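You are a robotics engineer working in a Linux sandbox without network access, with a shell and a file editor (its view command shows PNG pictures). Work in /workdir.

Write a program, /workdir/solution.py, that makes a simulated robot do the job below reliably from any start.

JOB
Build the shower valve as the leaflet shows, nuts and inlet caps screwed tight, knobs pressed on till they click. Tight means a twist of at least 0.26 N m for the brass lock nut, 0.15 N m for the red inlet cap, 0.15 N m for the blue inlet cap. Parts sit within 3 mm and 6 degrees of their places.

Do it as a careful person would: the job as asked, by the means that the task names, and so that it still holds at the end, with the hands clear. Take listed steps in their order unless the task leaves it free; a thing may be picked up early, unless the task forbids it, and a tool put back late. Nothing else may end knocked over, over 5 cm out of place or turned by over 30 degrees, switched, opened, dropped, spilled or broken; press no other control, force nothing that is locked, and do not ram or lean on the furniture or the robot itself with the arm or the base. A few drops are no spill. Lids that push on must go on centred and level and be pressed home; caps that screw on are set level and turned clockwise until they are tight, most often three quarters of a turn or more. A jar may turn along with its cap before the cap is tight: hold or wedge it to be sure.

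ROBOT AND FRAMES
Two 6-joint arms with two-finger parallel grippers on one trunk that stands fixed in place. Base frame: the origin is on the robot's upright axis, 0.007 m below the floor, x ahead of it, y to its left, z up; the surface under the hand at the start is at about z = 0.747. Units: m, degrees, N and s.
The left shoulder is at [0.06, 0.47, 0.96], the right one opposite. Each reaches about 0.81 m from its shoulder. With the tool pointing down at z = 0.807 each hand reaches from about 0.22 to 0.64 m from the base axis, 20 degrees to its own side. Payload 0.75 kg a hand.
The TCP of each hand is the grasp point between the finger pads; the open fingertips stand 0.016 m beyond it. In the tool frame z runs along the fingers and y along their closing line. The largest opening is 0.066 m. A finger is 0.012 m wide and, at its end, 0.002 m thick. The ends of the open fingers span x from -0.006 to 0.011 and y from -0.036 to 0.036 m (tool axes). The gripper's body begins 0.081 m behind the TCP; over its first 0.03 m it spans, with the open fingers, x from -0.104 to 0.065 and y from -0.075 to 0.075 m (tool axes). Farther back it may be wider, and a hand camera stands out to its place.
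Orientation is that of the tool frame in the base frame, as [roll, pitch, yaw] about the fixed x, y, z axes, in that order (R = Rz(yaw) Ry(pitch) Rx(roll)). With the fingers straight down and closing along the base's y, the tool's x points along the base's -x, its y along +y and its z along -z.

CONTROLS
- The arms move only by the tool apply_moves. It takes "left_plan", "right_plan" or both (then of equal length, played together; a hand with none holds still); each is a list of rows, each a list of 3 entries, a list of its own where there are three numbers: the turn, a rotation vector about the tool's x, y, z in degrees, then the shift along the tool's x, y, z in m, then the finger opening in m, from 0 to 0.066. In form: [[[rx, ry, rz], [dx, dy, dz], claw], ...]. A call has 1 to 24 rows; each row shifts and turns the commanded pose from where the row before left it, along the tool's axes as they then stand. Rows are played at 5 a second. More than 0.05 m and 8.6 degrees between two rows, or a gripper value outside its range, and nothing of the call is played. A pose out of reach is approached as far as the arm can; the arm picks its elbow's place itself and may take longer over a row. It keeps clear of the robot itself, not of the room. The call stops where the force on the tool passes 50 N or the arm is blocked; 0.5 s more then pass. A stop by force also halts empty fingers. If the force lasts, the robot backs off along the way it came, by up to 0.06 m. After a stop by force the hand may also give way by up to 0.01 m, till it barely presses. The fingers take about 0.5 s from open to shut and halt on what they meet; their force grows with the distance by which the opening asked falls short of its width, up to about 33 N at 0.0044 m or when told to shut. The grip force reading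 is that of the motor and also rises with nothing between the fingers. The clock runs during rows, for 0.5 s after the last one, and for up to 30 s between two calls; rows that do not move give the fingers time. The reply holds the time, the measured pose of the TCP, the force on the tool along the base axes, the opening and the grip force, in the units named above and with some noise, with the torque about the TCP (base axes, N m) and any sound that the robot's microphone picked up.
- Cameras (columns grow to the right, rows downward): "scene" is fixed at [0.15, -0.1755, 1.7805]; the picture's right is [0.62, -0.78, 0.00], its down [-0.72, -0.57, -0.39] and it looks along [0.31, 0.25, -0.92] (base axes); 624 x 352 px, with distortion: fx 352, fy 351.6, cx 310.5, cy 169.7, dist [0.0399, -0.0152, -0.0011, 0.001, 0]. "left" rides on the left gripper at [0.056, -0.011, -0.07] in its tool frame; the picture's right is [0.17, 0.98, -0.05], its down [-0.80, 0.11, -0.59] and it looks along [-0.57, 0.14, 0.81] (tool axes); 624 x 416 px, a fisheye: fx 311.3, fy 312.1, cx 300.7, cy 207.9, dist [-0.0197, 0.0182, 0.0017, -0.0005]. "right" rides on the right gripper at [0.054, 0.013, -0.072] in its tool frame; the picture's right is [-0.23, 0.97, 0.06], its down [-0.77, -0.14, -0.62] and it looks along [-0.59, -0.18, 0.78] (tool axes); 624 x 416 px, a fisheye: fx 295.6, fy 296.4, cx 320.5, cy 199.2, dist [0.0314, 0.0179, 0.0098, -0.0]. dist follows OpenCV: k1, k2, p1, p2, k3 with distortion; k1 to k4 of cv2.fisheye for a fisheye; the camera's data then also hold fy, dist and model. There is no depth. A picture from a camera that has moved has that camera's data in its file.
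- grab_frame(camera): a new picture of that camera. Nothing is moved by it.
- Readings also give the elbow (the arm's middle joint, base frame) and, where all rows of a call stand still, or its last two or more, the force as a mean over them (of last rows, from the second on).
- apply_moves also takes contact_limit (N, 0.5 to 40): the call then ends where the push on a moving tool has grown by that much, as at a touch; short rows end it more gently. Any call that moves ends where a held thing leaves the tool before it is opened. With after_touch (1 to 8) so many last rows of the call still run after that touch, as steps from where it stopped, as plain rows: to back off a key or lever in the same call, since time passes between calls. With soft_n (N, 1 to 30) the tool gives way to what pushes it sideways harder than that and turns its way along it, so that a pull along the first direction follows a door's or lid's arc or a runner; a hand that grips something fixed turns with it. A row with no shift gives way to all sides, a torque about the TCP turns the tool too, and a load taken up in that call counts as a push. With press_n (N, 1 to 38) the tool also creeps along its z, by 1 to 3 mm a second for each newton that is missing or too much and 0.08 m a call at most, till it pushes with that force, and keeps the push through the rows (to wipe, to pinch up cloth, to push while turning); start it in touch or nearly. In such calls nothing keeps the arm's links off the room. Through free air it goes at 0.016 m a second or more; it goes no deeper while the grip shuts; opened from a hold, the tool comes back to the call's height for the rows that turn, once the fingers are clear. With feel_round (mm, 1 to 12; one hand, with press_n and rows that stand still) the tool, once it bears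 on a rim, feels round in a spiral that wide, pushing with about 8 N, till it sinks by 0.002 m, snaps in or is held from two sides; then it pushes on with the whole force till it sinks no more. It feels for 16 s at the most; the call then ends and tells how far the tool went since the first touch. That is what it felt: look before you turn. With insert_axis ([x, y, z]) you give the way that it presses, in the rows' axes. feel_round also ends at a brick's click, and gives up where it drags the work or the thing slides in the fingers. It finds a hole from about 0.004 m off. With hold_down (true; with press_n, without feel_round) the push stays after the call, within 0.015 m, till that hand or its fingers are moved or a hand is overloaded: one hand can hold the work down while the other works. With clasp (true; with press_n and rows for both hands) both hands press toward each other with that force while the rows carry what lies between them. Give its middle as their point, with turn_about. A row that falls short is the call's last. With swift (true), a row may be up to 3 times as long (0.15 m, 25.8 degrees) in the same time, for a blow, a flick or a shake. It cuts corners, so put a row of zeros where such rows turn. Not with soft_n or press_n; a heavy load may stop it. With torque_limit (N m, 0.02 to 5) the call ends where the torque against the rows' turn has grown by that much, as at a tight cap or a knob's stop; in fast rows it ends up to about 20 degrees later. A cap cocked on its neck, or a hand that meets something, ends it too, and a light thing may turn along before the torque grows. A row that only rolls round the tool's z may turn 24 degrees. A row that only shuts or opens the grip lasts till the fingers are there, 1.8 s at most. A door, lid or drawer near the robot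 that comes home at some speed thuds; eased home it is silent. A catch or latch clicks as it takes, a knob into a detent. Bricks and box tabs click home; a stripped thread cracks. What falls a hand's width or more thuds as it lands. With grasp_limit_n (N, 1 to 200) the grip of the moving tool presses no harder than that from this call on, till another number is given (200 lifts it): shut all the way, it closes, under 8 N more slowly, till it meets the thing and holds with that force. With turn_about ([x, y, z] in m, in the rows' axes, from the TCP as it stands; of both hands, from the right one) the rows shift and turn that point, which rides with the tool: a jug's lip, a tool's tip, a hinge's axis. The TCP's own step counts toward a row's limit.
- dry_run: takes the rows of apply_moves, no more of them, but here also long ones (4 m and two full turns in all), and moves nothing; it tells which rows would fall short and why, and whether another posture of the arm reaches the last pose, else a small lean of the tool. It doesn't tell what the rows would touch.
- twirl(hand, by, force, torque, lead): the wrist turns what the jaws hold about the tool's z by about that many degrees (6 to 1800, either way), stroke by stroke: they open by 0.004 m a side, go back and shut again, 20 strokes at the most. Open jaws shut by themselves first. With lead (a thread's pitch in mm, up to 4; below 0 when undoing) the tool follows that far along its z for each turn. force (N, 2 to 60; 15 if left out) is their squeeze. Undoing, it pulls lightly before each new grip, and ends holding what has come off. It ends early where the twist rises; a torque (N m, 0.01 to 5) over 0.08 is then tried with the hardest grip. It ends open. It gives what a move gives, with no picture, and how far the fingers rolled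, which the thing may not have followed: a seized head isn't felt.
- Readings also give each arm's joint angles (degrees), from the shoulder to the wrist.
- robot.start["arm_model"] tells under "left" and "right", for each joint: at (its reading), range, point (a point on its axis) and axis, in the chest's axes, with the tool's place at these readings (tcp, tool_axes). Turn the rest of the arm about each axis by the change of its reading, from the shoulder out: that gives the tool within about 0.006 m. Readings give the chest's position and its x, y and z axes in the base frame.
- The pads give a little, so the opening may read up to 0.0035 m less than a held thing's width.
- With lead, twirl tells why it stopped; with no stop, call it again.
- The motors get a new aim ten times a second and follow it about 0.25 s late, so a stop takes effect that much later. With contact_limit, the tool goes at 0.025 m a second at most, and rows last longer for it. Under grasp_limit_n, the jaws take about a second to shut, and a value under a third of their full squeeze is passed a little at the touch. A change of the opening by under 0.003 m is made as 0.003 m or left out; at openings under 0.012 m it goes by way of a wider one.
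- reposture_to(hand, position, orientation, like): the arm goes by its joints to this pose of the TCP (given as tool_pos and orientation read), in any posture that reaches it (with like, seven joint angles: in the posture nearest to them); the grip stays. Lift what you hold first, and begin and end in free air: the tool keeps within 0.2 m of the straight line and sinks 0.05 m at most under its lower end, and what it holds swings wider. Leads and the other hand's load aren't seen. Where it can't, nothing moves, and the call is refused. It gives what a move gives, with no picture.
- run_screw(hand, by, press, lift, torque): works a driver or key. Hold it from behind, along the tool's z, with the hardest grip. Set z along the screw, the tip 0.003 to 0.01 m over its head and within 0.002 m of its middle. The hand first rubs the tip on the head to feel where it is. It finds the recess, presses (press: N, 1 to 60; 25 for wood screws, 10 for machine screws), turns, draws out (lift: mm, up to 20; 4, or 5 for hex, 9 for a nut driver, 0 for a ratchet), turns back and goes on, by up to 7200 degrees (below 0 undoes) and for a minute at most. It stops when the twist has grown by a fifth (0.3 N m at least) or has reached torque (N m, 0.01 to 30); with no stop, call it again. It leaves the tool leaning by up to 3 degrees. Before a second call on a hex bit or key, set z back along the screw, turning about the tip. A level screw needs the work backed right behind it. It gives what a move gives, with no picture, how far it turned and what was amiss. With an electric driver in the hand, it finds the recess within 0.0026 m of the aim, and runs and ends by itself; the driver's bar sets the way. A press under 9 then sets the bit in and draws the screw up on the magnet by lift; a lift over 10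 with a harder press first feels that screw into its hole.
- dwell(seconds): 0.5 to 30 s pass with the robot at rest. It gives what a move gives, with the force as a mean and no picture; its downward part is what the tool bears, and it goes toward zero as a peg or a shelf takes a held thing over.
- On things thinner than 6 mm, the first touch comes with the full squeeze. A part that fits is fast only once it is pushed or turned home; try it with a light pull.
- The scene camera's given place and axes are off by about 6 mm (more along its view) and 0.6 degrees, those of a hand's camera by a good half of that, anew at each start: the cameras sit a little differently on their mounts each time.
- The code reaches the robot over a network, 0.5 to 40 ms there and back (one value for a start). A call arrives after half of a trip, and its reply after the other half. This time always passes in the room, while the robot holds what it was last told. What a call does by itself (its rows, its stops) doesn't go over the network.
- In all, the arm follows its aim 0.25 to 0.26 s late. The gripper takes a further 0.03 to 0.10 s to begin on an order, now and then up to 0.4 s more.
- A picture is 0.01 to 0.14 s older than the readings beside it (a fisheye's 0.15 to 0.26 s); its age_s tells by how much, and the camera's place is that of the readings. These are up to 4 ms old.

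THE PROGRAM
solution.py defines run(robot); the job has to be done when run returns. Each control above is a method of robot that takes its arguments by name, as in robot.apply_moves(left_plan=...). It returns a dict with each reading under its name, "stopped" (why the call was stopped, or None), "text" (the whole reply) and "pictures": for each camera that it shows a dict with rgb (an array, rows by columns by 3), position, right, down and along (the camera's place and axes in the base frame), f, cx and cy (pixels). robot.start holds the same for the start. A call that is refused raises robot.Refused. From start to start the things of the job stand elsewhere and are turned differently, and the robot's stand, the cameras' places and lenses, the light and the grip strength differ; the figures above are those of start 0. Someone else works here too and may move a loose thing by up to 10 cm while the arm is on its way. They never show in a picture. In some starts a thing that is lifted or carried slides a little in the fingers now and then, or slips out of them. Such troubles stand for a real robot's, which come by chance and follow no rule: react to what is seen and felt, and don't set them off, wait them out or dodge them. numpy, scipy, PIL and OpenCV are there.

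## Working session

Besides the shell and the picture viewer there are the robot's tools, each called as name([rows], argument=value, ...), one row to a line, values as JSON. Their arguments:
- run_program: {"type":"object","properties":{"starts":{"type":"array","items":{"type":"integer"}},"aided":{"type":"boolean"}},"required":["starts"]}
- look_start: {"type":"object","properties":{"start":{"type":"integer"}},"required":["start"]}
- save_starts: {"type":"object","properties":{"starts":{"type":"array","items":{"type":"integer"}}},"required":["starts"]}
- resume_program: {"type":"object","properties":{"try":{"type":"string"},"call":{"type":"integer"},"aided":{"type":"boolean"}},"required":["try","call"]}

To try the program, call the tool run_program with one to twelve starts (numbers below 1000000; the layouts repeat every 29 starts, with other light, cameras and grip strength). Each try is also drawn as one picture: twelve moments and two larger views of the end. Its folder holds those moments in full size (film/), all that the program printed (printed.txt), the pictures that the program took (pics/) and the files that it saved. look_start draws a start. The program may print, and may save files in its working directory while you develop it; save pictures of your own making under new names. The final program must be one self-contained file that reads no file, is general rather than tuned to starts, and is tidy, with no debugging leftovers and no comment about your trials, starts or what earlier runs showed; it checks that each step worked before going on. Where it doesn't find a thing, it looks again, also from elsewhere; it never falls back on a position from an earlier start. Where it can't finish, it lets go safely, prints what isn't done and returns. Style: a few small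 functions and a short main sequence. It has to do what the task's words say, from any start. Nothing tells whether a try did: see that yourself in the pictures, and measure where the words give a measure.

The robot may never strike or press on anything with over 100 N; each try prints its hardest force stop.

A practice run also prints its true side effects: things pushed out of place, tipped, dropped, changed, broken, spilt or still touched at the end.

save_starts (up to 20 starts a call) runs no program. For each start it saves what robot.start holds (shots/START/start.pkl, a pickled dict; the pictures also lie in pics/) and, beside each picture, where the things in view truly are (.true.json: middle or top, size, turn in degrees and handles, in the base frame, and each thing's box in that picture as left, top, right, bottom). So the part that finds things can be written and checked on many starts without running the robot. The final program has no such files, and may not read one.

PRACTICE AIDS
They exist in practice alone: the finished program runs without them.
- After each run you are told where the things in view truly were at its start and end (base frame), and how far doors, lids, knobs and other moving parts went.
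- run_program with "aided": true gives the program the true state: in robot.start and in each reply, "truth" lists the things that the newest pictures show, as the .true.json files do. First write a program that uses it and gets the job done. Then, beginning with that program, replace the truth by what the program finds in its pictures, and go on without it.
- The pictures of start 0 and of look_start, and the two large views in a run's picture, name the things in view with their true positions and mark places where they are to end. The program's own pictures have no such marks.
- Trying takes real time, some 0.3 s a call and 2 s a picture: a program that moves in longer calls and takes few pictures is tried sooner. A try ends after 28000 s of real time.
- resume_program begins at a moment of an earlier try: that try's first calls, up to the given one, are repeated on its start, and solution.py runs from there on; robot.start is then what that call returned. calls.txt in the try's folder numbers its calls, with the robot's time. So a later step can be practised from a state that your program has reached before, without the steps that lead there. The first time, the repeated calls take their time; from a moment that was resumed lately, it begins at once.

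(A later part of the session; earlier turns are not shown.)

```bash
cd /workdir/dev; ls -la /tmp/bash_jobs.1000/42f1e1b42d27; cat /tmp/bash_jobs.1000/42f1e1b42d27/rc; grep -hv 'Trying again: no\|not fitted' ../tmp/s[01].txt | cut -c1-330 | head -80; ps aux | grep smoke
```

```text
total 16
drwx------ 2 agent agent 4096 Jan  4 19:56 .
drwx------ 5 agent agent 4096 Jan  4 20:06 ..
-rw-r--r-- 1 agent agent    5 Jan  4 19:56 pid
-rw-r--r-- 1 agent agent    0 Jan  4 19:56 stderr
-rw-r--r-- 1 agent agent    0 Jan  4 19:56 stdout
-rw-r--r-- 1 agent agent  312 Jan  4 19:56 waiter
Trying again: the fingers have missed the strainer.
Trying again: the fingers have missed the strainer.
Trying again: the fingers have missed the strainer.
Trying again: the fingers have missed the strainer.
Trying again: the fingers have missed the strainer.
Trying again: the fingers have missed the strainer.
Trying again: the fingers have missed the strainer.
Trying again: the fingers have missed the strainer.
Trying again: the fingers have missed the strainer.
Trying again: the fingers have missed the strainer.
Trying again: the fingers have missed the strainer.
Trying again: the fingers have missed the strainer.
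Trying again: the fingers have missed the strainer.
Trying again: the fingers have missed the strainer.
Trying again: the fingers have missed the strainer.
Trying again: the fingers have missed the strainer.
Trying again: the fingers have missed the strainer.
Trying again: the fingers have missed the strainer.
Trying again: the fingers have missed the strainer.
Trying again: the fingers have missed the strainer.
Trying again: the fingers have missed the red cap.
Trying again: the fingers have missed the red cap.
Trying again: the fingers have missed the red cap.
Trying again: the fingers have missed the red cap.
Trying again: the fingers have missed the red cap.
Trying again: the fingers have missed the red cap.
Trying again: the fingers have missed the red cap.
Trying again: the fingers have missed the red cap.
Trying again: the fingers have missed the red cap.
Trying again: the fingers have missed the red cap.
Trying again: the fingers have missed the blue cap.
Trying again: the fingers have missed the blue cap.
Trying again: the fingers have missed the blue cap.
Trying again: the fingers have missed the blue cap.
Trying again: the fingers have missed the blue cap.
Trying again: the fingers have missed the blue cap.
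Trying again: the fingers have missed the blue cap.
Trying again: the fingers have missed the blue cap.
Trying again: the fingers have missed the blue cap.
Trying again: the fingers have missed the blue cap.
Trying again: the fingers have missed the flow cartridge.
Trying again: the fingers have missed the flow cartridge.
Trying again: the fingers have missed the flow cartridge.
Trying again: the fingers have missed the flow cartridge.
Trying again: the fingers have missed the flow cartridge.
Trying again: the fingers have missed the flow cartridge.
Trying again: the fingers have missed the flow cartridge.
Trying again: the fingers have missed the flow cartridge.
Trying again: the fingers have missed the flow cartridge.
Trying again: the fingers have missed the flow cartridge.
Trying again: the fingers have missed the thermostat cartridge.
Trying again: the fingers have missed the thermostat cartridge.
Trying again: the fingers have missed the thermostat cartridge.
Trying again: the fingers have missed the thermostat cartridge.
Trying again: the fingers have missed the thermostat cartridge.
Trying again: the fingers have missed the thermostat cartridge.
Trying again: the fingers have missed the thermostat cartridge.
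Trying again: the fingers have missed the thermostat cartridge.
Trying again: the fingers have missed the thermostat cartridge.
Trying again: the fingers have missed the thermostat cartridge.
Trying again: the fingers have missed the flow cartridge.
Trying again: the fingers have missed the flow cartridge.
Trying again: the fingers have missed the flow cartridge.
Trying again: the fingers have missed the flow cartridge.
Trying again: the fingers have missed the flow cartridge.
Trying again: the fingers have missed the flow cartridge.
Trying again: the fingers have missed the flow cartridge.
Trying again: the fingers have missed the flow cartridge.
Trying again: the fingers have missed the flow cartridge.
Trying again: the fingers have missed the flow cartridge.
Trying again: the fingers have missed the lock nut.
Trying again: the fingers have missed the lock nut.
Trying again: the fingers have missed the lock nut.
Trying again: the fingers have missed the lock nut.
Trying again: the fingers have missed the lock nut.
Trying again: the fingers have missed the lock nut.
Trying again: the fingers have missed the lock nut.
Trying again: the fingers have missed the lock nut.
Trying again: the fingers have missed the lock nut.
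Trying again: the fingers have missed the lock nut.
agent     7303  0.0  0.0   4320  2652 ?        S    20:06   0:00 grep smokecat: /tmp/bash_jobs.1000/42f1e1b42d27/rc: No such file or directory
```

```bash
cd /workdir; wc -l src/*.py; cat src/a_*.py src/b_*.py src/c_*.py
```

```text
   75 src/a_geometry.py
  213 src/b_arm.py
  173 src/c_view.py
  201 src/d_body.py
  217 src/e_parts.py
  212 src/f_bench.py
  208 src/g_handling.py
  236 src/h_build.py
   10 src/z_main.py
 1545 total
"""Builds the shower valve of the leaflet with two soft arms and their hand cameras."""
import itertools
from dataclasses import dataclass, replace
from functools import cache, cached_property

import cv2
import numpy as np
from scipy.optimize import least_squares
from scipy.spatial.transform import Rotation

MM, DEG = 0.001, np.pi / 180
X, Y, UP = np.eye(3)


class Trouble(Exception):
    """A step did not work."""


# ---------------------------------------------------------------- geometry

def turn(vector):
    return cv2.Rodrigues(np.asarray(vector, float))[0]


def turn_of(rotation):
    return Rotation.from_matrix(rotation[:3, :3]).as_rotvec()


def frame(rotation=np.eye(3), at=(0, 0, 0)):
    pose = np.eye(4)
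    pose[:3, :3], pose[:3, 3] = rotation, at
    return pose


def inverse(pose):
    return frame(pose[:3, :3].T, -pose[:3, :3].T @ pose[:3, 3])


def carry(pose, points):
    return np.asarray(points) @ pose[:3, :3].T + pose[:3, 3]


def nudged(pose, shift, spin=(0, 0, 0)):
    """The pose shifted, and turned about its own origin, both in the outer axes."""
    return frame(turn(spin) @ pose[:3, :3], pose[:3, 3] + shift)


def gap(pose, other):
    """The shift and turn that lead from the other pose to this one."""
    return np.r_[pose[:3, 3] - other[:3, 3], turn_of(pose[:3, :3] @ other[:3, :3].T)]


def length(vectors):
    return np.sqrt(np.einsum('...i,...i', vectors, vectors))


def unit(vectors):
    return vectors / (length(vectors)[..., None] + 1e-12)


def swing(a, b):
    """The shortest turn from direction a to direction b."""
    axis = np.cross(a, b)
    return unit(axis) * np.arctan2(length(axis), a @ b)


def tilt(pose):
    return np.arccos(np.clip(pose[2, 2], -1, 1))


def pointing(at, yaw, lean=0.0):
    """A tool pose with the fingers down, then swung by lean toward the direction yaw."""
    return frame(turn(UP * yaw) @ turn(Y * (np.pi - lean)), at)


# ---------------------------------------------------------------- arms

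SHOULDER = {'left': np.array([0.06, 0.47, 0.96]), 'right': np.array([0.06, -0.47, 0.96])}
UPPER_ARM, FOREARM, WRIST_TO_TCP = np.array([0.06, 0, 0.3]), 0.3, 0.1997
JOINT_RANGE = np.array([[-120, -100, 30, -150, 8, -165], [120, 67, 172, 150, 120, 165]]) * DEG
STIFFNESS = np.array([100, 265, 227, 60, 60, 10.4])
OPEN, FINGERTIP = 0.066, 0.016
# Cross sections of a finger in the tool frame (mm): x from and to, y from and to beyond its pad, z.
FINGER = np.array([(-1.4, 8.4, 0, 2.5, 16), (-10.5, 13.7, 2.6, 13.5, -10), (-19.5, 19, 5.2, 24.5, -35),
                   (-24, 29, 6, 26, -50), (-30, 29, 6, 26, -65), (-30, 24, 6, 30, -81)])


def forward(side, joints):
    """The tool pose at these joint angles."""
    upper = turn(UP * joints[0]) @ turn(Y * joints[1])
    fore = upper @ turn(Y * joints[2])
    tool = fore @ turn(UP * joints[3]) @ turn(Y * joints[4]) @ turn(UP * joints[5])
    return frame(tool, SHOULDER[side] + upper @ UPPER_ARM + FOREARM * fore[:, 2] + WRIST_TO_TCP * tool[:, 2])


def joints_for(side, pose):
    """The joint angles for a tool pose; the arm is stretched where the pose is too far."""
    wrist = pose[:3, 3] - WRIST_TO_TCP * pose[:3, 2] - SHOULDER[side]
    upper, crank = length(UPPER_ARM), np.arctan2(UPPER_ARM[0], UPPER_ARM[2])
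    bend = np.arccos(np.clip((wrist @ wrist - upper ** 2 - FOREARM ** 2) / (2 * upper * FOREARM), -1, 1))
    waist = np.arctan2(wrist[1], wrist[0])
    lift = (np.arctan2(length(wrist[:2]), wrist[2]) - crank
            - np.arctan2(FOREARM * np.sin(bend), upper + FOREARM * np.cos(bend)))
    rest = (turn(UP * waist) @ turn(Y * (lift + bend + crank))).T @ pose[:3, :3]
    return np.array([waist, lift, bend + crank, np.arctan2(rest[1, 2], rest[0, 2]),
                     np.arccos(np.clip(rest[2, 2], -1, 1)), np.arctan2(rest[2, 1], -rest[2, 0])])


def aim_for(side, joints, senses, push):
    """The aim that brings the joints there against sag and against friction in these senses, pressing down so."""
    pose = forward(side, joints)
    stretch = length((carry(pose, -0.15 * UP) - SHOULDER[side])[:2]) - 0.5
    lead = senses * [0.08, 1.15 + 1.7 * stretch, 0.27, 0.08, 0.12, 0.1] - [0, 1.47 + 3.2 * stretch, 0, 0, 0, 0]
    if push:
        levers = [(forward(side, joints + 0.001 * axis) - pose)[2, 3] / 0.001 for axis in np.eye(6)]
        return joints + lead * DEG - push * np.array(levers) / STIFFNESS
    return joints + lead * DEG


def path_between(side, start, end, step, twist):
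    """Tool poses from one posture to another, with all joints turning evenly."""
    distance = length(gap(forward(side, end), forward(side, start))[:3])
    count = int(max(distance / step, abs(end - start).max() / twist)) + 1
    return [forward(side, joints) for joints in np.linspace(start, end, count + 1)]


def line(start, end):
    """Poses along the straight way from one pose to another."""
    shift, spin = np.split(gap(end, start), 2)
    return [nudged(start, k * shift, k * spin) for k in np.linspace(0, 1, int(length(shift) / 0.02) + 2)[1:]]


@cache
def hull(opening):
    """Points on the fingers and on the front of the gripper's body, in the tool frame."""
    points = list(itertools.product(np.linspace(-45, 35, 9), np.linspace(-75, 75, 16), [-81]))
    points += itertools.product(np.linspace(-104, 65, 18), np.linspace(-30, 30, 7), [-76, -110])
    for z in np.r_[16:-20:-3, -20:-82:-6]:
        x0, x1, y0, y1 = (np.interp(-z, -FINGER[:, 4], column) for column in FINGER.T[:4])
        across = np.linspace(y0, y1, 3) + opening / 2 / MM
        points += itertools.product(np.linspace(x0, x1, 5), np.r_[across, -across], [z])
    return np.array(points) * MM


def rows_along(poses, claw):
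    """Rows for apply_moves that lead from each pose to the next."""
    rows = []
    for start, end in zip(poses, poses[1:]):
        shift, spin = np.split(gap(end, start), 2)
        count = int(max(length(shift) / 0.049, length(spin) / (8.5 * DEG))) + 1
        for k in range(count):
            axes = turn(spin * k / count) @ start[:3, :3]
            rows.append([list(spin @ axes / count / DEG), list(shift @ axes / count), claw])
    return rows


class Hand:
    """One arm. Its poses are true ones: the readings corrected by the calibrated joint offsets."""

    def __init__(self, robot, side):
        self.robot, self.side, self.reply = robot, side, robot.start
        self.offsets = np.zeros(6)
        self.given_mount = inverse(self.read_pose) @ camera_pose(robot.start['pictures'][side])
        self.mount = self.given_mount
        self.senses = np.zeros(6)
        self.aim = aim_for(side, self.joints, self.senses, 0)
        self.claw, self.sounds = OPEN, ''

    def reading(self, name):
        return np.array(self.reply[f'{self.side}_{name}'])

    @property
    def read_pose(self):
        rotation = Rotation.from_euler('xyz', self.reading('orientation'), degrees=True)
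        return frame(rotation.as_matrix(), self.reading('tool_pos'))

    @property
    def joints(self):
        return joints_for(self.side, self.read_pose)

    @property
    def pose(self):
        return forward(self.side, self.joints + self.offsets)

    def camera_at(self, joints):
        return forward(self.side, joints + self.offsets) @ self.mount

    def bearing(self, point):
        """The direction from the shoulder to a point."""
        return np.arctan2(*(point[:2] - SHOULDER[self.side][:2])[::-1])

    def margins(self, pose):
        """How many degrees each joint stays from the ends of its range at a pose."""
        joints = joints_for(self.side, pose) - self.offsets
        return np.minimum(joints - JOINT_RANGE[0], JOINT_RANGE[1] - joints) / DEG

    def reaches(self, pose):
        return (self.margins(pose) > [0, 3, 2, 0, 7, 0]).all()

    def eased(self, pose):
        """The pose, leant outward about the TCP as far as the arm needs to reach it."""
        across = turn(UP * self.bearing(pose[:3, 3]))[:, 1]
        for _ in range(45):
            bend, wrist = self.margins(pose)[[2, 4]]
            if bend > -2 or wrist < 0:
                break
            pose = nudged(pose, 0, -across * DEG)
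        return pose

    def call(self, control, **arguments):
        self.reply = getattr(self.robot, control)(**arguments)
        self.sounds += str(self.reply.get('heard', ''))
        return self.reply

    def rest(self, count):
        return [[[0, 0, 0], [0, 0, 0], self.claw]] * count

    def play(self, rows, **options):
        for first in range(0, len(rows), 24):
            if self.call('apply_moves', **{self.side + '_plan': rows[first:first + 24]}, **options)['stopped']:
                self.senses = np.zeros(6)
                self.aim = aim_for(self.side, self.joints, self.senses, 0)
                break
        return self.reply

    def move(self, *poses, push=None, step=0.04, pause=1, **options):
        """Moves through the poses: in touch with a push (N), else freely, learning from where the hand lands."""
        way, aims, run = [self.joints], [self.aim], 0
        for pose in poses:
            way.append(joints_for(self.side, pose) - self.offsets)
            leg = way[-1] - way[-2]
            run = leg[1] + run * (run * leg[1] >= 0)
            self.senses = np.clip(self.senses + leg / (0.12 * DEG), -1, 1)
            aims.append(aim_for(self.side, way[-1], self.senses, push))
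        legs = [path_between(self.side, *leg, step, 8.4 * DEG) for leg in itertools.pairwise(aims)]
        self.aim = aims[-1]
        self.play([row for leg in legs for row in rows_along(leg, self.claw)] + self.rest(pause), **options)
        if push is None and not self.reply['stopped'] and self.reading('wrist_force')[2] < 7:
            miss = self.joints - way[-1]
            trust = np.interp(min(abs(run), (run + miss[1]) * np.sign(run)) / DEG, [0.1, 0.4, 2], [0, 0.4, 0.8])
            miss[1] = trust / 0.3 * (miss[1] + miss[2] / 2) - miss[2] / 2
            self.aim = self.aim + 0.3 * miss
        return self.reply

    def glide(self, pose, **options):
        return self.move(*map(self.eased, line(self.pose, pose)), **options)

    def travel(self, pose, height):
        """Goes up to the height, over to the pose and down to it."""
        def raised(low):
            return nudged(low, UP * max(0, height - low[2, 3]))

        rise, fall = line(self.pose, raised(self.pose)), line(raised(pose), pose)
        ends = (joints_for(self.side, self.eased(raised(end))) for end in (self.pose, pose))
        over = [raised(between) for between in path_between(self.side, *ends, 0.07, 15 * DEG)[1:]]
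        return self.move(*map(self.eased, rise + over + fall))

    def settle(self, pose, within=1 * MM, tries=4):
        """Repeats small moves until the TCP rests at the pose; tells whether it does."""
        for _ in range(tries):
            self.glide(pose, step=0.008)
            miss = gap(pose, self.pose)
            if length(miss[:2]) < within and abs(miss[2]) < 1.3 * within:
                return True
        return False

    def relax(self):
        """Stops pressing on whatever the hand touches."""
        self.senses = np.zeros(6)
        self.move(self.pose, push=2, step=6 * MM)

    def grip(self, opening):
        self.claw = opening
        self.play(self.rest(2))

    def let_go(self):
        """Opens the fingers where they are, just enough, and lifts them clear."""
        self.relax()
        self.grip(min(OPEN, max(self.claw, self.reading('width') + 14 * MM * (self.claw == 0))))
        self.glide(nudged(self.pose, UP * 0.05), step=0.01)

    def look(self):
        self.call('dwell', seconds=0.5)
        picture = self.robot.grab_frame(camera=self.side)['pictures'][self.side]
        joints = joints_for(self.side, camera_pose(picture) @ inverse(self.given_mount))
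        return HandView(picture, self, joints, float(self.reading('width')))


# ---------------------------------------------------------------- pictures

SIGHT = 0.42
RED, BLUE, GOLD, WHITE, DARK = range(8, 13)


def camera_pose(picture):
    axes = np.array([picture['right'], picture['down'], picture['along']]).T
    return frame(Rotation.from_matrix(axes).as_matrix(), picture['position'])


def sample(image, pixels):
    """The image at sub-pixel places; zero outside it."""
    shape = pixels.shape[:-1] + image.shape[2:]
    if not pixels.size:
        return np.zeros(shape)
    return cv2.remap(image, np.float32(pixels).reshape(-1, pixels.shape[-2], 2), None, cv2.INTER_LINEAR).reshape(shape)


class View:
    """A picture with the lens and the place of its camera."""

    def __init__(self, picture):
        self.picture = picture

    @cached_property
    def image(self):
        return cv2.GaussianBlur(np.asarray(self.picture['rgb'], np.float32), (0, 0), 0.7)

    @property
    def camera(self):
        return camera_pose(self.picture)

    def pixels(self, points):
        """Where points of the camera's frame show in the picture."""
        k, (x, y, z) = [float(c) for c in self.picture['dist']], np.moveaxis(points, -1, 0)
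        if self.picture['model'] == 'fisheye':
            radius = np.hypot(x, y) + 1e-12
            angle = np.arctan2(radius, z)
            t = np.minimum(angle * angle, 2.2)
            gain = angle * (1 + t * (k[0] + t * (k[1] + t * (k[2] + t * k[3])))) / radius
            u, v = x * gain, y * gain
        else:
            x, y = x / z, y / z
            t = np.minimum(x * x + y * y, 1.5)
            gain = 1 + t * (k[0] + t * (k[1] + t * k[4])) + 2 * k[2] * y + 2 * k[3] * x
            u, v = x * gain + k[3] * t, y * gain + k[2] * t
        return np.stack([u * self.picture['f'] + self.picture['cx'], v * self.picture['fy'] + self.picture['cy']], -1)

    def trace(self, points, tangents):
        """Pixels and picture normals of edge points of the camera's frame."""
        pixels = self.pixels(points)
        along = unit(self.pixels(points + 0.2 * MM * tangents) - pixels)
        return pixels, along[..., ::-1] * [-1, 1]

    @cached_property
    def free(self):
        """One where the picture shows the room."""
        return np.pad(np.ones(np.array(self.image.shape[:2]) - 8, np.float32), 4)

    @cached_property
    def cues(self):
        """Maps from 0 to 100: edges across each of eight directions, then each of the hues."""
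        dx, dy = (cv2.Sobel(np.sqrt(self.image + 10), -1, *order, scale=0.125) for order in ((1, 0), (0, 1)))
        slopes = [length(dx * np.cos(angle) + dy * np.sin(angle)) for angle in np.float32(np.arange(8) * np.pi / 8)]
        maps = [1 - 0.1 / (np.maximum(slopes[k] - slopes[k - 4], 0) ** 2 + 0.1) for k in range(8)]
        red, green, blue = np.moveaxis(self.image, -1, 0)
        hues = [((red - green - np.maximum(green - blue, 0)) / (red + 20), 0.15, 0.35),
                ((blue - red) / (blue + 20), 0.15, 0.33),
                ((np.minimum(red, 1.4 * green) - blue) / (red + 10), 0.35, 0.65),
                (np.minimum(red, blue), 110, 200), (-np.maximum(red, blue), -110, -55)]
        maps += [np.clip((value - low) / (high - low), 0, 1) for value, low, high in hues]
        return np.array([np.int8(100 * cue * self.free) for cue in maps])

    @cached_property
    def loose_cues(self):
        """The cues with some leeway in place, and edges only as far as they stand out."""
        maps = self.cues.copy()
        for edges in maps[:8]:
            wide = cv2.GaussianBlur(cv2.dilate(np.float32(edges), np.ones((2, 2))), (0, 0), 0.8)
            edges[:] = wide - 0.8 * cv2.blur(wide, (17, 17))
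        return maps

    def blank(self, points):
        """Takes what lies within these points of the room out of the picture."""
        pixels = self.pixels(carry(inverse(self.camera), points))
        cv2.fillConvexPoly(self.free, cv2.convexHull(np.int32(pixels.round())), 0)

    def plain_round(self, points):
        """How far round each point of the room the picture shows neither an edge nor white paper."""
        busy = (cv2.blur(np.float32(self.cues[:8].max(0)), (3, 3)) > 25) | (self.free < 0.5)
        busy |= self.image.min(2) > np.maximum(170, 0.85 * self.image.max(2))
        seen = carry(inverse(self.camera), points)
        room = sample(cv2.distanceTransform(np.uint8(~busy), cv2.DIST_L2, 3), self.pixels(seen))
        return room * length(seen) / self.picture['f'] * (length(seen) < SIGHT)

    def nearest_edges(self, pixels, normals, reach):
        """How far along each normal the best edge lies, and whether there is one."""
        steps = np.arange(-reach - 1, reach + 1.01, 0.5)
        line = pixels[:, None] + normals[:, None] * steps[:, None]
        across = (normals[:, ::-1] * [-1, 1])[:, None]
        profile = sum(sample(self.image, line + k * across) for k in (-1, 0, 1)) / 3
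        slope = length(profile[:, 2:] - profile[:, :-2]) * (sample(self.free, line[:, 1:-1]) > 0.5)
        before, peak, after = slope[:, :-2], slope[:, 1:-1], slope[:, 2:]
        merit = ((peak >= before) & (peak > after) & (peak > 5) & (before * after > 0)) \
            * np.minimum(peak, 25 + 0.1 * peak) * np.exp(-(steps[2:-2] / reach) ** 2)
        best = np.arange(len(pixels)), merit.argmax(1)
        curve = np.minimum(before[best] - 2 * peak[best] + after[best], -1e-6)
        return steps[2:-2][best[1]] + 0.25 * (before[best] - after[best]) / curve, merit[best] > 0


class HandView(View):
    """A picture of a hand camera, placed by the joint angles and the hand's calibration."""

    def __init__(self, picture, hand, joints, opening):
        super().__init__(picture)
        self.hand, self.joints, self.opening = hand, joints, opening

    @property
    def tool(self):
        return forward(self.hand.side, self.joints + self.hand.offsets)

    @property
    def camera(self):
        return self.hand.camera_at(self.joints)

    @cached_property
    def free(self):
        fingers = np.zeros(self.image.shape[:2], np.float32)
        for side, sections in itertools.product((-1, 1), itertools.pairwise(FINGER * MM)):
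            corners = [(x, side * (y + self.opening / 2), section[4])
                       for section in sections for x in section[:2] for y in section[2:4]]
            pixels = self.pixels(carry(inverse(self.hand.mount), corners))
            cv2.fillConvexPoly(fingers, cv2.convexHull(np.int32(pixels.round())), 1)
        return super().free * (1 - cv2.dilate(fingers, np.ones((7, 7))))


def fit_edges(views, pose, edges_of, reaches, doubt):
    """Moves a pose until the model's edges lie on those of the pictures.

    edges_of(eye) gives the points and tangents seen from an eye in the model's frame; doubt is how far
    each of the pose's six values may be off. Returns the pose, the share of edges found and the fit's
    information matrix.
    """
    first, prior = pose, np.diag(1 / np.asarray(doubt) ** 2)
    cameras = [view.camera for view in views]
    for reach in reaches:
        slopes, misses, found = (np.concatenate(column) for column in zip(
            *[edge_misses(view, camera, pose, edges_of, reach) for view, camera in zip(views, cameras)]))
        change = np.zeros(6)
        for width in (reach / 2, reach / 3, reach / 4):
            weight = found / (1 + ((misses - slopes @ change) / width) ** 2) / max(1, width) ** 2
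            information = slopes.T * weight @ slopes
            change = np.linalg.solve(information + prior, slopes.T * weight @ misses - prior @ gap(pose, first))
        pose = nudged(pose, change[:3], change[3:])
    share = np.sum(found & (abs(misses - slopes @ change) < 0.8)) / (len(found) + 10)
    return pose, share, information


def edge_misses(view, camera, pose, edges_of, reach):
    """For each visible edge point: how the pose moves it, how far off its edge is, whether one is there."""
    relative = inverse(camera) @ pose
    points, tangents = edges_of(inverse(relative)[:3, 3])
    seen = carry(relative, points)
    pixels, normals = view.trace(seen, tangents @ relative[:3, :3].T)
    misses, found = view.nearest_edges(pixels, normals, reach)
    moved = view.pixels(seen + 0.1 * MM * camera[:3, None, :3]) - pixels
    slopes = (moved * normals).sum(-1).T / (0.1 * MM)
    slopes = np.c_[slopes, np.cross(points @ pose[:3, :3].T, slopes)]
    free = sample(view.free, pixels) > 0.5
    return slopes[free], misses[free] * found[free], found[free]
```

```bash
kill -- -$(cat /tmp/bash_jobs.1000/42f1e1b42d27/pid); cd /workdir; cat src/d_*.py src/e_*.py
```

```text
# ---------------------------------------------------------------- the valve body
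# Shapes are in nominal millimetres; the size of the whole kit is measured during calibration.
# A slab is (x, y, half length, half width, corner radius, top).

BORES = [(-65.45, 18.5), (0, 18.5), (65.45, 18.5)]
INLETS = [(-33.65, -35.9), (33.65, -35.9)]
BORE_TOP, INLET_TOP = 56, 41.3
PLATE, BLOCK = (0, 0, 110, 70, 11.6, 8), (0, 18.5, 91, 25.1, 12.5, 33.7)
LABELS = [(x, -59.5, 18.8, 7.15, 0.01, 8.2) for x, _ in INLETS]


def discs(centres, radius, top):
    return [(x, y, radius, radius, radius, top) for x, y in centres]


BODY_LINES = ([PLATE, BLOCK] + LABELS + discs(itertools.product((-99, 99), (-59, 59)), 3.35, 9.9)
              + discs(BORES, 11, BORE_TOP) + discs(BORES, 13.1, BORE_TOP)
              + discs(INLETS, 7.3, INLET_TOP) + discs(INLETS, 9.65, INLET_TOP))
BODY_SLABS = ([BLOCK] + discs(BORES, 13.5, BORE_TOP) + discs(BORES, 17, 42)
              + discs(INLETS, 10, INLET_TOP) + discs(INLETS, 13, 32)
              + [slab for s in (-1, 1) for slab in
                 [(34 * s, -20, 7, 20, 1, 28), (50 * s, -36, 14, 11, 1, 30), (66 * s, 52, 11, 10, 1, 30)]])


def outline(slab, spacing):
    """Points round the top of a slab, and the outward normals there."""
    x, y, half_x, half_y, radius, top = slab
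    a, b = half_x - radius, half_y - radius
    knots = np.cumsum(np.array([0] + [2 * b, np.pi * radius / 2, 2 * a, np.pi * radius / 2] * 2) + 1e-9)
    along = np.arange(spacing / 2, knots[-1], spacing)
    angle = np.interp(along, knots, np.arange(9) // 2 * np.pi / 2)
    normals = np.c_[np.cos(angle), np.sin(angle), 0 * angle]
    core = np.c_[x + a * np.interp(along, knots, [1, 1, 1, -1, -1, -1, -1, 1, 1]),
                 y + b * np.interp(along, knots, [-1, 1, 1, 1, 1, -1, -1, -1, -1]), 0 * angle + top]
    return core + radius * normals, normals


def beside(points, slab):
    """How far points lie outside a slab, seen from above."""
    x, y, half_x, half_y, radius, _ = slab
    return np.hypot(np.maximum(abs(points[..., 0] - x) - half_x + radius, 0),
                    np.maximum(abs(points[..., 1] - y) - half_y + radius, 0)) - radius


def hidden(points, eye, slabs):
    """Which points the slabs hide from the eye."""
    rays = (eye - points) / np.maximum(eye[2] - points[:, 2:], 1)
    covered = np.zeros(len(points), bool)
    for slab in slabs:
        low = np.flatnonzero(~covered & (points[:, 2] < slab[5] - 1))
        rise = (slab[5] - points[low, 2:]) * np.linspace(0.05, 1, 6)
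        covered[low] = (beside(points[low, None] + rays[low, None] * rise[..., None], slab) < 1).any(1)
    return covered


class Body:
    """The valve body: its pose, the kit's size in metres per nominal millimetre, and what stands on it."""
    points, normals = (np.concatenate(column) for column in zip(*[outline(slab, 3) for slab in BODY_LINES]))

    def __init__(self, pose, size):
        self.pose, self.size, self.fittings = pose, size, {}

    @property
    def slabs(self):
        return BODY_SLABS + [slab for (kind, place), height in self.fittings.items()
                             for radius, _, top in kind.drums for slab in discs([place], radius, height + top)]

    def edges(self, eye):
        eye = eye / self.size
        flank = (beside(self.points, PLATE) > -0.1) & (((eye - self.points) * self.normals).sum(1) > 0)
        shown = ~flank & ~hidden(self.points, eye, self.slabs)
        return self.points[shown] * self.size, np.cross(UP, self.normals[shown])

    def all_edges(self, eye):
        """The edges of the body together with those of its fittings."""
        edges, feet = [np.hstack(self.edges(eye))], [(kind, np.r_[at, z]) for (kind, at), z in self.fittings.items()]
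        for kind, foot in feet:
            points, tangents = (column[::2] for column in kind.edges(eye / self.size - foot))
            shown = ~hidden(points + foot, eye / self.size, BODY_SLABS)
            edges.append(np.c_[(points + foot) * self.size, tangents][shown])
        edges = np.concatenate(edges)
        for kind, foot in feet:
            edges = edges[~kind.hides(edges[:, :3] / self.size - foot, eye / self.size - foot)]
        return np.hsplit(edges, 2)

    def hides(self, points, eye):
        return hidden(*(carry(inverse(self.pose), some) / self.size for some in (points, eye)), self.slabs)

    def spot(self, place, height):
        """The pose of a point of the body."""
        return self.pose @ frame(at=np.r_[place, height] * self.size)


def body_guesses(view, middle, span, yaws, size):
    """Likely poses of the body, from the look of its grey plate round the brass."""
    cell = 4 * MM

    def ground(half):
        steps = np.arange(-half, half + cell / 2, cell)
        return np.stack(np.meshgrid(steps, steps, [PLATE[5] * size], indexing='ij'), -1)[:, :, 0]

    field, patch = ground(span + 0.14) + middle, ground(0.14)
    pixels = view.pixels(carry(inverse(view.camera), field))
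    red, _, blue = np.moveaxis(sample(view.image, pixels), -1, 0)
    free = sample(view.free, pixels) > 0.5
    warmth = np.maximum(red, 2.5 * (red - blue))
    warm = (np.clip(warmth / np.percentile(warmth[free], 80), 0.4, 0.8) - 0.6) * free
    guesses = []
    for yaw in yaws:
        local = (patch @ turn(UP * yaw) / size).reshape(-1, 3)
        rim = beside(local, PLATE)
        brass = hidden(local, (view.camera[:3, 3] - middle) @ turn(UP * yaw) / size, BODY_SLABS)
        zones = [(rim < 0) & ~brass, brass, (rim > 0) & (rim < 14)]
        pattern = sum(weight * zone / zone.sum() for weight, zone in zip((-2, 1, 1), zones))
        match = cv2.matchTemplate(np.float32(warm), np.float32(pattern).reshape(patch.shape[:2]), cv2.TM_CCORR)
        place = field[tuple(np.array(np.unravel_index(match.argmax(), match.shape)) + len(patch) // 2)]
        guesses.append((match.max(), frame(turn(UP * yaw), [place[0], place[1], middle[2]])))
    return [pose for _, pose in sorted(guesses, key=lambda guess: -guess[0])[:4]]


def find_body(view, body, span, yaws):
    """The best fit of the body in a picture, searched within span of where it is thought to be."""
    best = None, 0, None
    for guess in [body.pose] + body_guesses(view, body.pose[:3, 3], span, yaws, body.size):
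        for stretch in (0, 0.05, -0.05):
            start = nudged(guess, stretch * (guess[:3, 3] - view.camera[:3, 3]))
            fit = fit_edges([view], start, body.edges, (12, 9, 7, 5, 4, 3, 2, 1.5), [0.02] * 3 + [4 * DEG] * 3)
            best = max(best, fit, key=lambda candidate: candidate[1])
            if best[1] > 0.7:
                return best
    return best


# ---------------------------------------------------------------- calibration

def vantage(hand, target, distance, yaw, lean):
    """The tool pose from which the camera sees the target just ahead of the fingertips."""
    pose = pointing(np.zeros(3), yaw, lean)
    return nudged(pose, target - carry(pose @ hand.mount, distance * unit(np.array([0, -0.3, 1]))))


def first_sight(hand):
    """Looks over the middle of the table from several places until the body is found."""
    for place in ((0.44, 0.03), (0.42, 0.13), (0.42, -0.07), (0.52, 0.03), (0.34, 0.03), (0.4, 0.22)):
        body = Body(frame(at=[*place, 0.742]), 1.06 * MM)
        middle = body.pose[:3, 3]
        poses = [vantage(hand, middle, 0.4, hand.bearing(middle), lean * DEG) for lean in range(5, 45, 5)]
        hand.move(next(filter(hand.reaches, poses)))
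        view = hand.look()
        body.pose, share, _ = find_body(view, body, 0.2, np.arange(0, 360, 8) * DEG)
        if share > 0.55:
            return body
    raise Trouble('the valve body is not found')


def solve_calibration(body, hands, sights):
    """Fits joint offsets, camera mounts and the body's pose and size to the sightings."""
    anchor = frame(turn(UP * np.arctan2(body.pose[1, 0], body.pose[0, 0])), [*body.pose[:2, 3], 0.742])
    doubt = np.r_[0.1, 0.1, 0.015, 0.1 * DEG, 0.1 * DEG, 1, 0.06 * MM,
                  ([1 * DEG, 1.5 * DEG, 2 * DEG] + [3 * DEG] * 3 + [3 * MM] * 3 + [0.25 * DEG] * 3) * len(hands)]

    def misses(scaled):
        values = scaled * doubt
        body.pose, body.size = nudged(anchor, values[:3], values[3:6]), 1.06 * MM + values[6]
        for hand, own in zip(hands, values[7:].reshape(-1, 12)):
            hand.offsets, hand.mount = own[:6], nudged(hand.given_mount, own[6:9], own[9:])
        errors = [weight @ gap(hand.camera_at(joints) @ frame(seen[:3, :3], seen[:3, 3] * body.size), body.pose)
                  for hand, joints, seen, weight in sights]
        return np.concatenate([scaled] + [error / (1 + error @ error / 30) ** 0.25 for error in errors])

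    misses(least_squares(misses, np.zeros(len(doubt)), method='lm', xtol=1e-4, ftol=1e-4).x)


def calibrate(body, hand, hands, sights):
    """Looks at the body from many postures and learns from that where the hand truly is."""
    play = np.diag(np.array([0.25 * MM] * 3 + [0.06 * DEG] * 3) ** 2)
    count = len(sights)
    for distance, yaw, lean, roll in ((0.34, 0, 10, 0), (0.28, 0, 0, 0), (0.28, 0, 25, 0), (0.28, 30, 20, 20),
                                      (0.25, 0, 0, 60), (0.27, -20, 15, 120), (0.27, 0, 0, 150), (0.22, 0, 0, 0),
                                      (0.28, -30, 20, -20), (0.25, 0, 0, -60), (0.27, 20, 15, -120),
                                      (0.27, 0, 0, -150)):
        middle = body.spot((0, 0), 30)[:3, 3]
        poses = [vantage(hand, middle, distance, hand.bearing(middle) + yaw * DEG, more * DEG)
                 @ frame(turn(-UP * roll * DEG)) for more in range(lean, 50, 3)]
        poses = [nudged(pose, UP * max(0, middle[2] + 0.11 - pose[2, 3])) for pose in poses]
        pose = next(filter(hand.reaches, poses), None)
        if pose is None:
            continue
        hand.move(pose)
        view = hand.look()
        heading = np.arctan2(body.pose[1, 0], body.pose[0, 0])
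        seen, share, information = find_body(view, body, 0.06, heading + np.arange(-12, 13, 6) * DEG)
        if share > 0.55:
            seen = inverse(view.camera) @ seen
            weight = np.linalg.cholesky(np.linalg.inv(np.linalg.inv(information) + play)).T
            sights.append((hand, view.joints, frame(seen[:3, :3], seen[:3, 3] / body.size), weight))
            solve_calibration(body, hands, sights)
    if len(sights) < count + 5:
        raise Trouble(f'the {hand.side} hand sees too little of the body')


# ---------------------------------------------------------------- loose parts

@dataclass(frozen=True)
class Kind:
    """A sort of part: drums (radius, foot, top) and further rims (radius, height) in nominal millimetres."""
    name: str
    height: float
    drums: tuple
    rims: tuple
    paint: tuple
    bore: float = 0

    @cached_property
    def radius(self):
        return max(drum[0] for drum in self.drums)

    @cached_property
    def circles(self):
        circles = [(radius, end) for radius, *ends in self.drums for end in ends] + list(self.rims)
        rounds = [outline(*discs([(0, 0)], *circle), 0.6 + self.radius / 20) for circle in circles]
        points, normals = (np.concatenate(column) for column in zip(*rounds))
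        return points, np.cross(UP, normals)

    @cached_property
    def spots(self):
        ring = np.array([turn(UP * angle)[:, 0] for angle in np.arange(0, 360, 15) * DEG])
        return (np.concatenate([radius * ring + height * UP for _, radius, height in self.paint]),
                np.repeat([hue for hue, *_ in self.paint], len(ring)))

    def hides(self, points, eye):
        """Which points, given in the part's frame, it hides from the eye."""
        rays = eye - points
        nearest = -(points * rays)[:, :2].sum(1) / (length(rays[:, :2]) ** 2 + 1e-9)
        covered = np.zeros(len(points), bool)
        for radius, foot, top in self.drums:
            ends = np.clip((np.array([[foot + 0.2], [top - 0.2]]) - points[:, 2]) / (rays[:, 2] + 1e-9), 0, 1)
            passing = points + rays * np.clip(nearest, ends.min(0), ends.max(0))[:, None]
            covered |= (ends[0] != ends[1]) & (length(passing[:, :2]) < radius - 0.05)
        leaving = points + rays * (self.height - points[:, 2:]) / (rays[:, 2:] + 1e-9)
        return covered & (np.maximum(length(points[:, :2]), length(leaving[:, :2])) > self.bore + 0.05)

    def edges(self, eye):
        points, tangents = ([column] for column in self.circles)
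        for radius, foot, top in self.drums:
            if length(eye[:2]) > radius + 0.12 * abs(eye[2]):
                heights = np.arange(foot + 1, top - 0.5, length(eye - UP * top) / length(eye[:2]))
                for angle in np.arctan2(eye[1], eye[0]) + np.arccos(radius / length(eye[:2])) * np.array([-1, 1]):
                    points.append(heights[:, None] * UP + radius * turn(UP * angle)[:, 0])
                    tangents.append(0 * points[-1] + UP)
        points, tangents = np.concatenate(points), np.concatenate(tangents)
        shown = ~self.hides(points, eye)
        return points[shown], tangents[shown]


STRAINER = Kind('strainer', 39, ((6.7, 0.5, 37.3),),
                ((6.7, 2.8), (6.7, 12.2), (6.7, 14.2), (6.7, 23.7), (6.7, 25.5), (6.7, 35.4), (5.8, 38.3)),
                ((WHITE, 3, 39), (DARK, 6.5, 31), (DARK, 6.5, 19)))
RED_CAP, BLUE_CAP = (Kind(name, 26, ((13.2, 0, 24.7),), ((12.3, 26), (10.5, 0)), ((hue, 8, 26), (hue, 13.2, 12)))
                     for name, hue in (('red cap', RED), ('blue cap', BLUE)))
CARTRIDGE = ((10.25, 1, 37), (7.4, 37.5, 59), (4.3, 60.2, 72))
FLOW = Kind('flow cartridge', 73, CARTRIDGE, ((10.25, 8), (3.05, 73)),
            ((BLUE, 10.3, 15), (BLUE, 10.3, 25), (GOLD, 7.4, 50)))
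THERMOSTAT = Kind('thermostat cartridge', 73, CARTRIDGE, ((3.05, 73),),
                  ((GOLD, 10.3, 34), (GOLD, 8.8, 37.5), (GOLD, 7.4, 50)))
NUT = Kind('lock nut', 15, ((16.5, 0, 14.7),), ((8, 15), (13.7, 0)), ((GOLD, 12, 15), (GOLD, 16.5, 8)))
STOP_RING = Kind('stop ring', 10, ((12.9, 0, 9.8),), ((7.8, 10), (7.8, 0)), ((GOLD, 10.4, 10),), 7.8)
SLEEVE = Kind('sleeve', 44, ((22.7, 0, 21.3), (20.1, 22, 43.9)), ((18, 44),), ((DARK, 8, 44),))
TRIM_RING = Kind('trim ring', 9, ((27, 0, 7),), ((21.1, 9), (21.1, 0)), ((DARK, 24, 9),), 21.1)
FLOW_KNOB, HEAT_KNOB = (Kind(name, top, ((20.7, 0, top - 2),), ((18.9, top), (12.1, top)), ((hue, 8, top),))
                        for name, top, hue in (('flow knob', 26, WHITE), ('temperature knob', 34, RED)))


@dataclass(eq=False)
class Part:
    """A part; the origin of its pose is the middle of its foot. Its host is the body, if that may hide some of it."""
    kind: Kind
    pose: np.ndarray
    size: float
    score: float = 0
    host: Body = None

    def exposed(self, points, eye):
        if not self.host:
            return np.ones(len(points), bool)
        return ~self.host.hides(carry(self.pose, points * self.size), carry(self.pose, eye))

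    def edges(self, eye):
        points, tangents = self.kind.edges(eye / self.size)
        shown = self.exposed(points, eye)
        return points[shown] * self.size, tangents[shown]

    def at(self, height):
        return carry(self.pose, UP * height * self.size)

    @property
    def middle(self):
        return self.at(self.kind.height / 2)

    @cached_property
    def skin(self):
        return carry(self.pose, self.kind.circles[0][::3] * self.size)

    def resting(self, rest, ground):
        """The part turned as given, with its middle over a point of the ground that it rests on."""
        half, upright = self.kind.height / 2 * self.size, abs(rest[2, 2])
        middle = ground + UP * (half * upright + self.kind.radius * self.size * np.sqrt(max(0, 1 - upright ** 2)))
        return replace(self, pose=frame(rest, middle - half * rest[:, 2]))

    def pattern(self, view, camera):
        """The pixels at which the part should show in a view, and the cue expected at each."""
        relative = inverse(camera) @ self.pose
        eye = inverse(relative)[:3, 3]
        points, tangents = self.edges(eye)
        pixels, normals = view.trace(carry(relative, points), tangents @ relative[:3, :3].T)
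        directions = np.round(np.arctan2(normals[:, 1], normals[:, 0]) * 8 / np.pi).astype(int) % 8
        spots, hues = self.kind.spots
        shown = ~self.kind.hides(spots, eye / self.size) & self.exposed(spots, eye)
        return np.r_[pixels, view.pixels(carry(relative, spots[shown] * self.size))], np.r_[directions, hues[shown]]

    def likeness(self, view):
        """How well its edges and hues agree with a view, and how much of it is in sight."""
        pixels, cues = self.pattern(view, view.camera)
        values, shown = look_up(view.cues, cues, pixels), sample(view.free, pixels) > 0.5
        edges, hues = (values[some].sum() / max(some.sum(), 1) for some in (shown & (cues < 8), shown & (cues >= 8)))
        return 0.75 * edges + 0.25 * hues, shown.sum() / max(len(shown), 1)

    def fitted(self, views, reaches, shift, lean):
        """The part moved onto the edges in the views, by about so much at most."""
        centre = UP * self.kind.height / 2 * self.size

        def edges(eye):
            points, tangents = self.edges(eye + centre)
            return points - centre, tangents

        doubt = np.r_[shift * np.ones(3), lean, lean, lean]
        pose = fit_edges(views, self.pose @ frame(at=centre), edges, reaches, doubt)[0]
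        return replace(self, pose=pose @ frame(at=-centre))

    def best_shift(self, view, camera, shifts):
        """The part moved by whichever of the shifts suits the view best, with a score for that."""
        pixels, cues = (column[::3] for column in self.pattern(view, camera))
        here, there = (view.pixels(carry(inverse(camera), self.middle + offset)) for offset in (0, shifts))
        weights = np.where(cues < 8, 1 / np.sum(cues < 8), 0.25 / max(np.sum(cues >= 8), 1))
        scores = look_up(view.loose_cues, cues, pixels + (there - here)[:, None]) @ weights
        return replace(self, pose=nudged(self.pose, shifts[scores.argmax()]), score=scores.max())

    def refound(self, view, lean, poses=None, span=8 * MM):
        """The part's best fit in a close view, searched within span of its line of sight or of the given poses."""
        camera = view.camera
        ray, shifts = unit(self.middle - camera[:3, 3]), grid(span, 0.5 * MM) @ camera[:3, :3].T
        poses = poses or [nudged(self.pose, ray * depth * MM) for depth in (-8, -4, 0, 4, 8)]
        guesses = ranked(replace(self, pose=pose).best_shift(view, camera, shifts) for pose in poses)[:8]
        fits = [guess.fitted([view], (6, 4, 3, 2, 2, 1.5), 3 * MM, lean) for guess in guesses]
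        fits = [replace(fit, score=fit.likeness(view)[0]) for fit in fits + [self.fitted([view], (2, 1.5), MM, lean)]]
        return max(fits, key=lambda fit: fit.score - min(0.15, 14 * length(fit.middle - self.middle)))

    @cached_property
    def posts(self):
        """Upright cylinders (x, y, radius, top) that cover the part."""
        slant = np.sin(tilt(self.pose))
        return [(*centre[:2], radius * self.size, centre[2] + radius * self.size * slant + 1 * MM)
                for radius, foot, top in self.kind.drums
                for centre in map(self.at, np.linspace(foot, top, int((top - foot) * slant / 6) + 2))]


def grid(half, step):
    """Level shifts on a square grid."""
    return np.array(list(itertools.product(*[np.arange(-half, half + step / 2, step)] * 2, [0])))


def look_up(maps, cues, pixels):
    columns, rows = np.moveaxis((pixels + 0.5).astype(int), -1, 0)
    return maps[cues, rows.clip(0, maps.shape[1] - 1), columns.clip(0, maps.shape[2] - 1)] / np.float32(100)


def ranked(parts):
    return sorted(parts, key=lambda part: -part.score)


def sightings(view, kind, rests, body):
    """The likeliest places of a kind of part on the table in one view, resting in any of the given ways."""
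    camera, within, part = view.camera, grid(18 * MM, 1.5 * MM), Part(kind, frame(), body.size)
    nodes = grid(0.72, 36 * MM) + [0.5, 0, body.pose[2, 3] + 5 * MM]
    nodes = nodes[np.min([length((nodes - shoulder)[:, :2]) for shoulder in SHOULDER.values()], 0) < 0.8]
    seen = carry(inverse(camera), nodes + UP * 15 * MM)
    nodes = nodes[(length(seen) < SIGHT) & (sample(cv2.blur(view.free, (21, 21)), view.pixels(seen)) > 0.2)]
    found = [part.resting(rest, node).best_shift(view, camera, within) for rest in rests for node in nodes]
    found = [part.fitted([view], (4, 3, 2, 2, 1.5), 5 * MM, 5 * DEG) for part in ranked(found)[:8 + len(rests) // 2]]
    return [replace(part, score=np.prod(part.likeness(view))) for part in found]


def in_sight(part, views, body):
    return [view for view in views if length(part.middle - view.camera[:3, 3]) < SIGHT
            and not body.hides([part.middle], view.camera[:3, 3])[0] and part.likeness(view)[1] > 0.6]


def confirmed(part, views, body):
    """The part fitted to all the views that show its place, scored by how well they agree."""
    views = in_sight(part, views, body)
    if not views:
        return replace(part, score=0)
    part = part.fitted(views, (6, 4, 3), 6 * MM, 5 * DEG)
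    scores = sorted(part.fitted([view], (3, 2, 1.5), 2 * MM, 2 * DEG).likeness(view)[0] for view in views)
    return replace(part, score=np.average([0.45] + scores, weights=np.r_[0.3, np.linspace(1, 0.5, len(views))[::-1]]))


def distinct(parts, others=()):
    """The best of the parts that overlap neither each other nor the others."""
    kept = []
    for part in ranked(parts):
        axis = np.linspace(part.at(part.kind.height / 6), part.at(part.kind.height * 5 / 6), 5)[:, None]
        if all(length((axis - np.linspace(other.at(0), other.at(other.kind.height), 7))[..., :2]).min()
               > 0.6 * (part.kind.radius + other.kind.radius) * part.size for other in [*others, *kept]):
            kept.append(part)
    return kept
```

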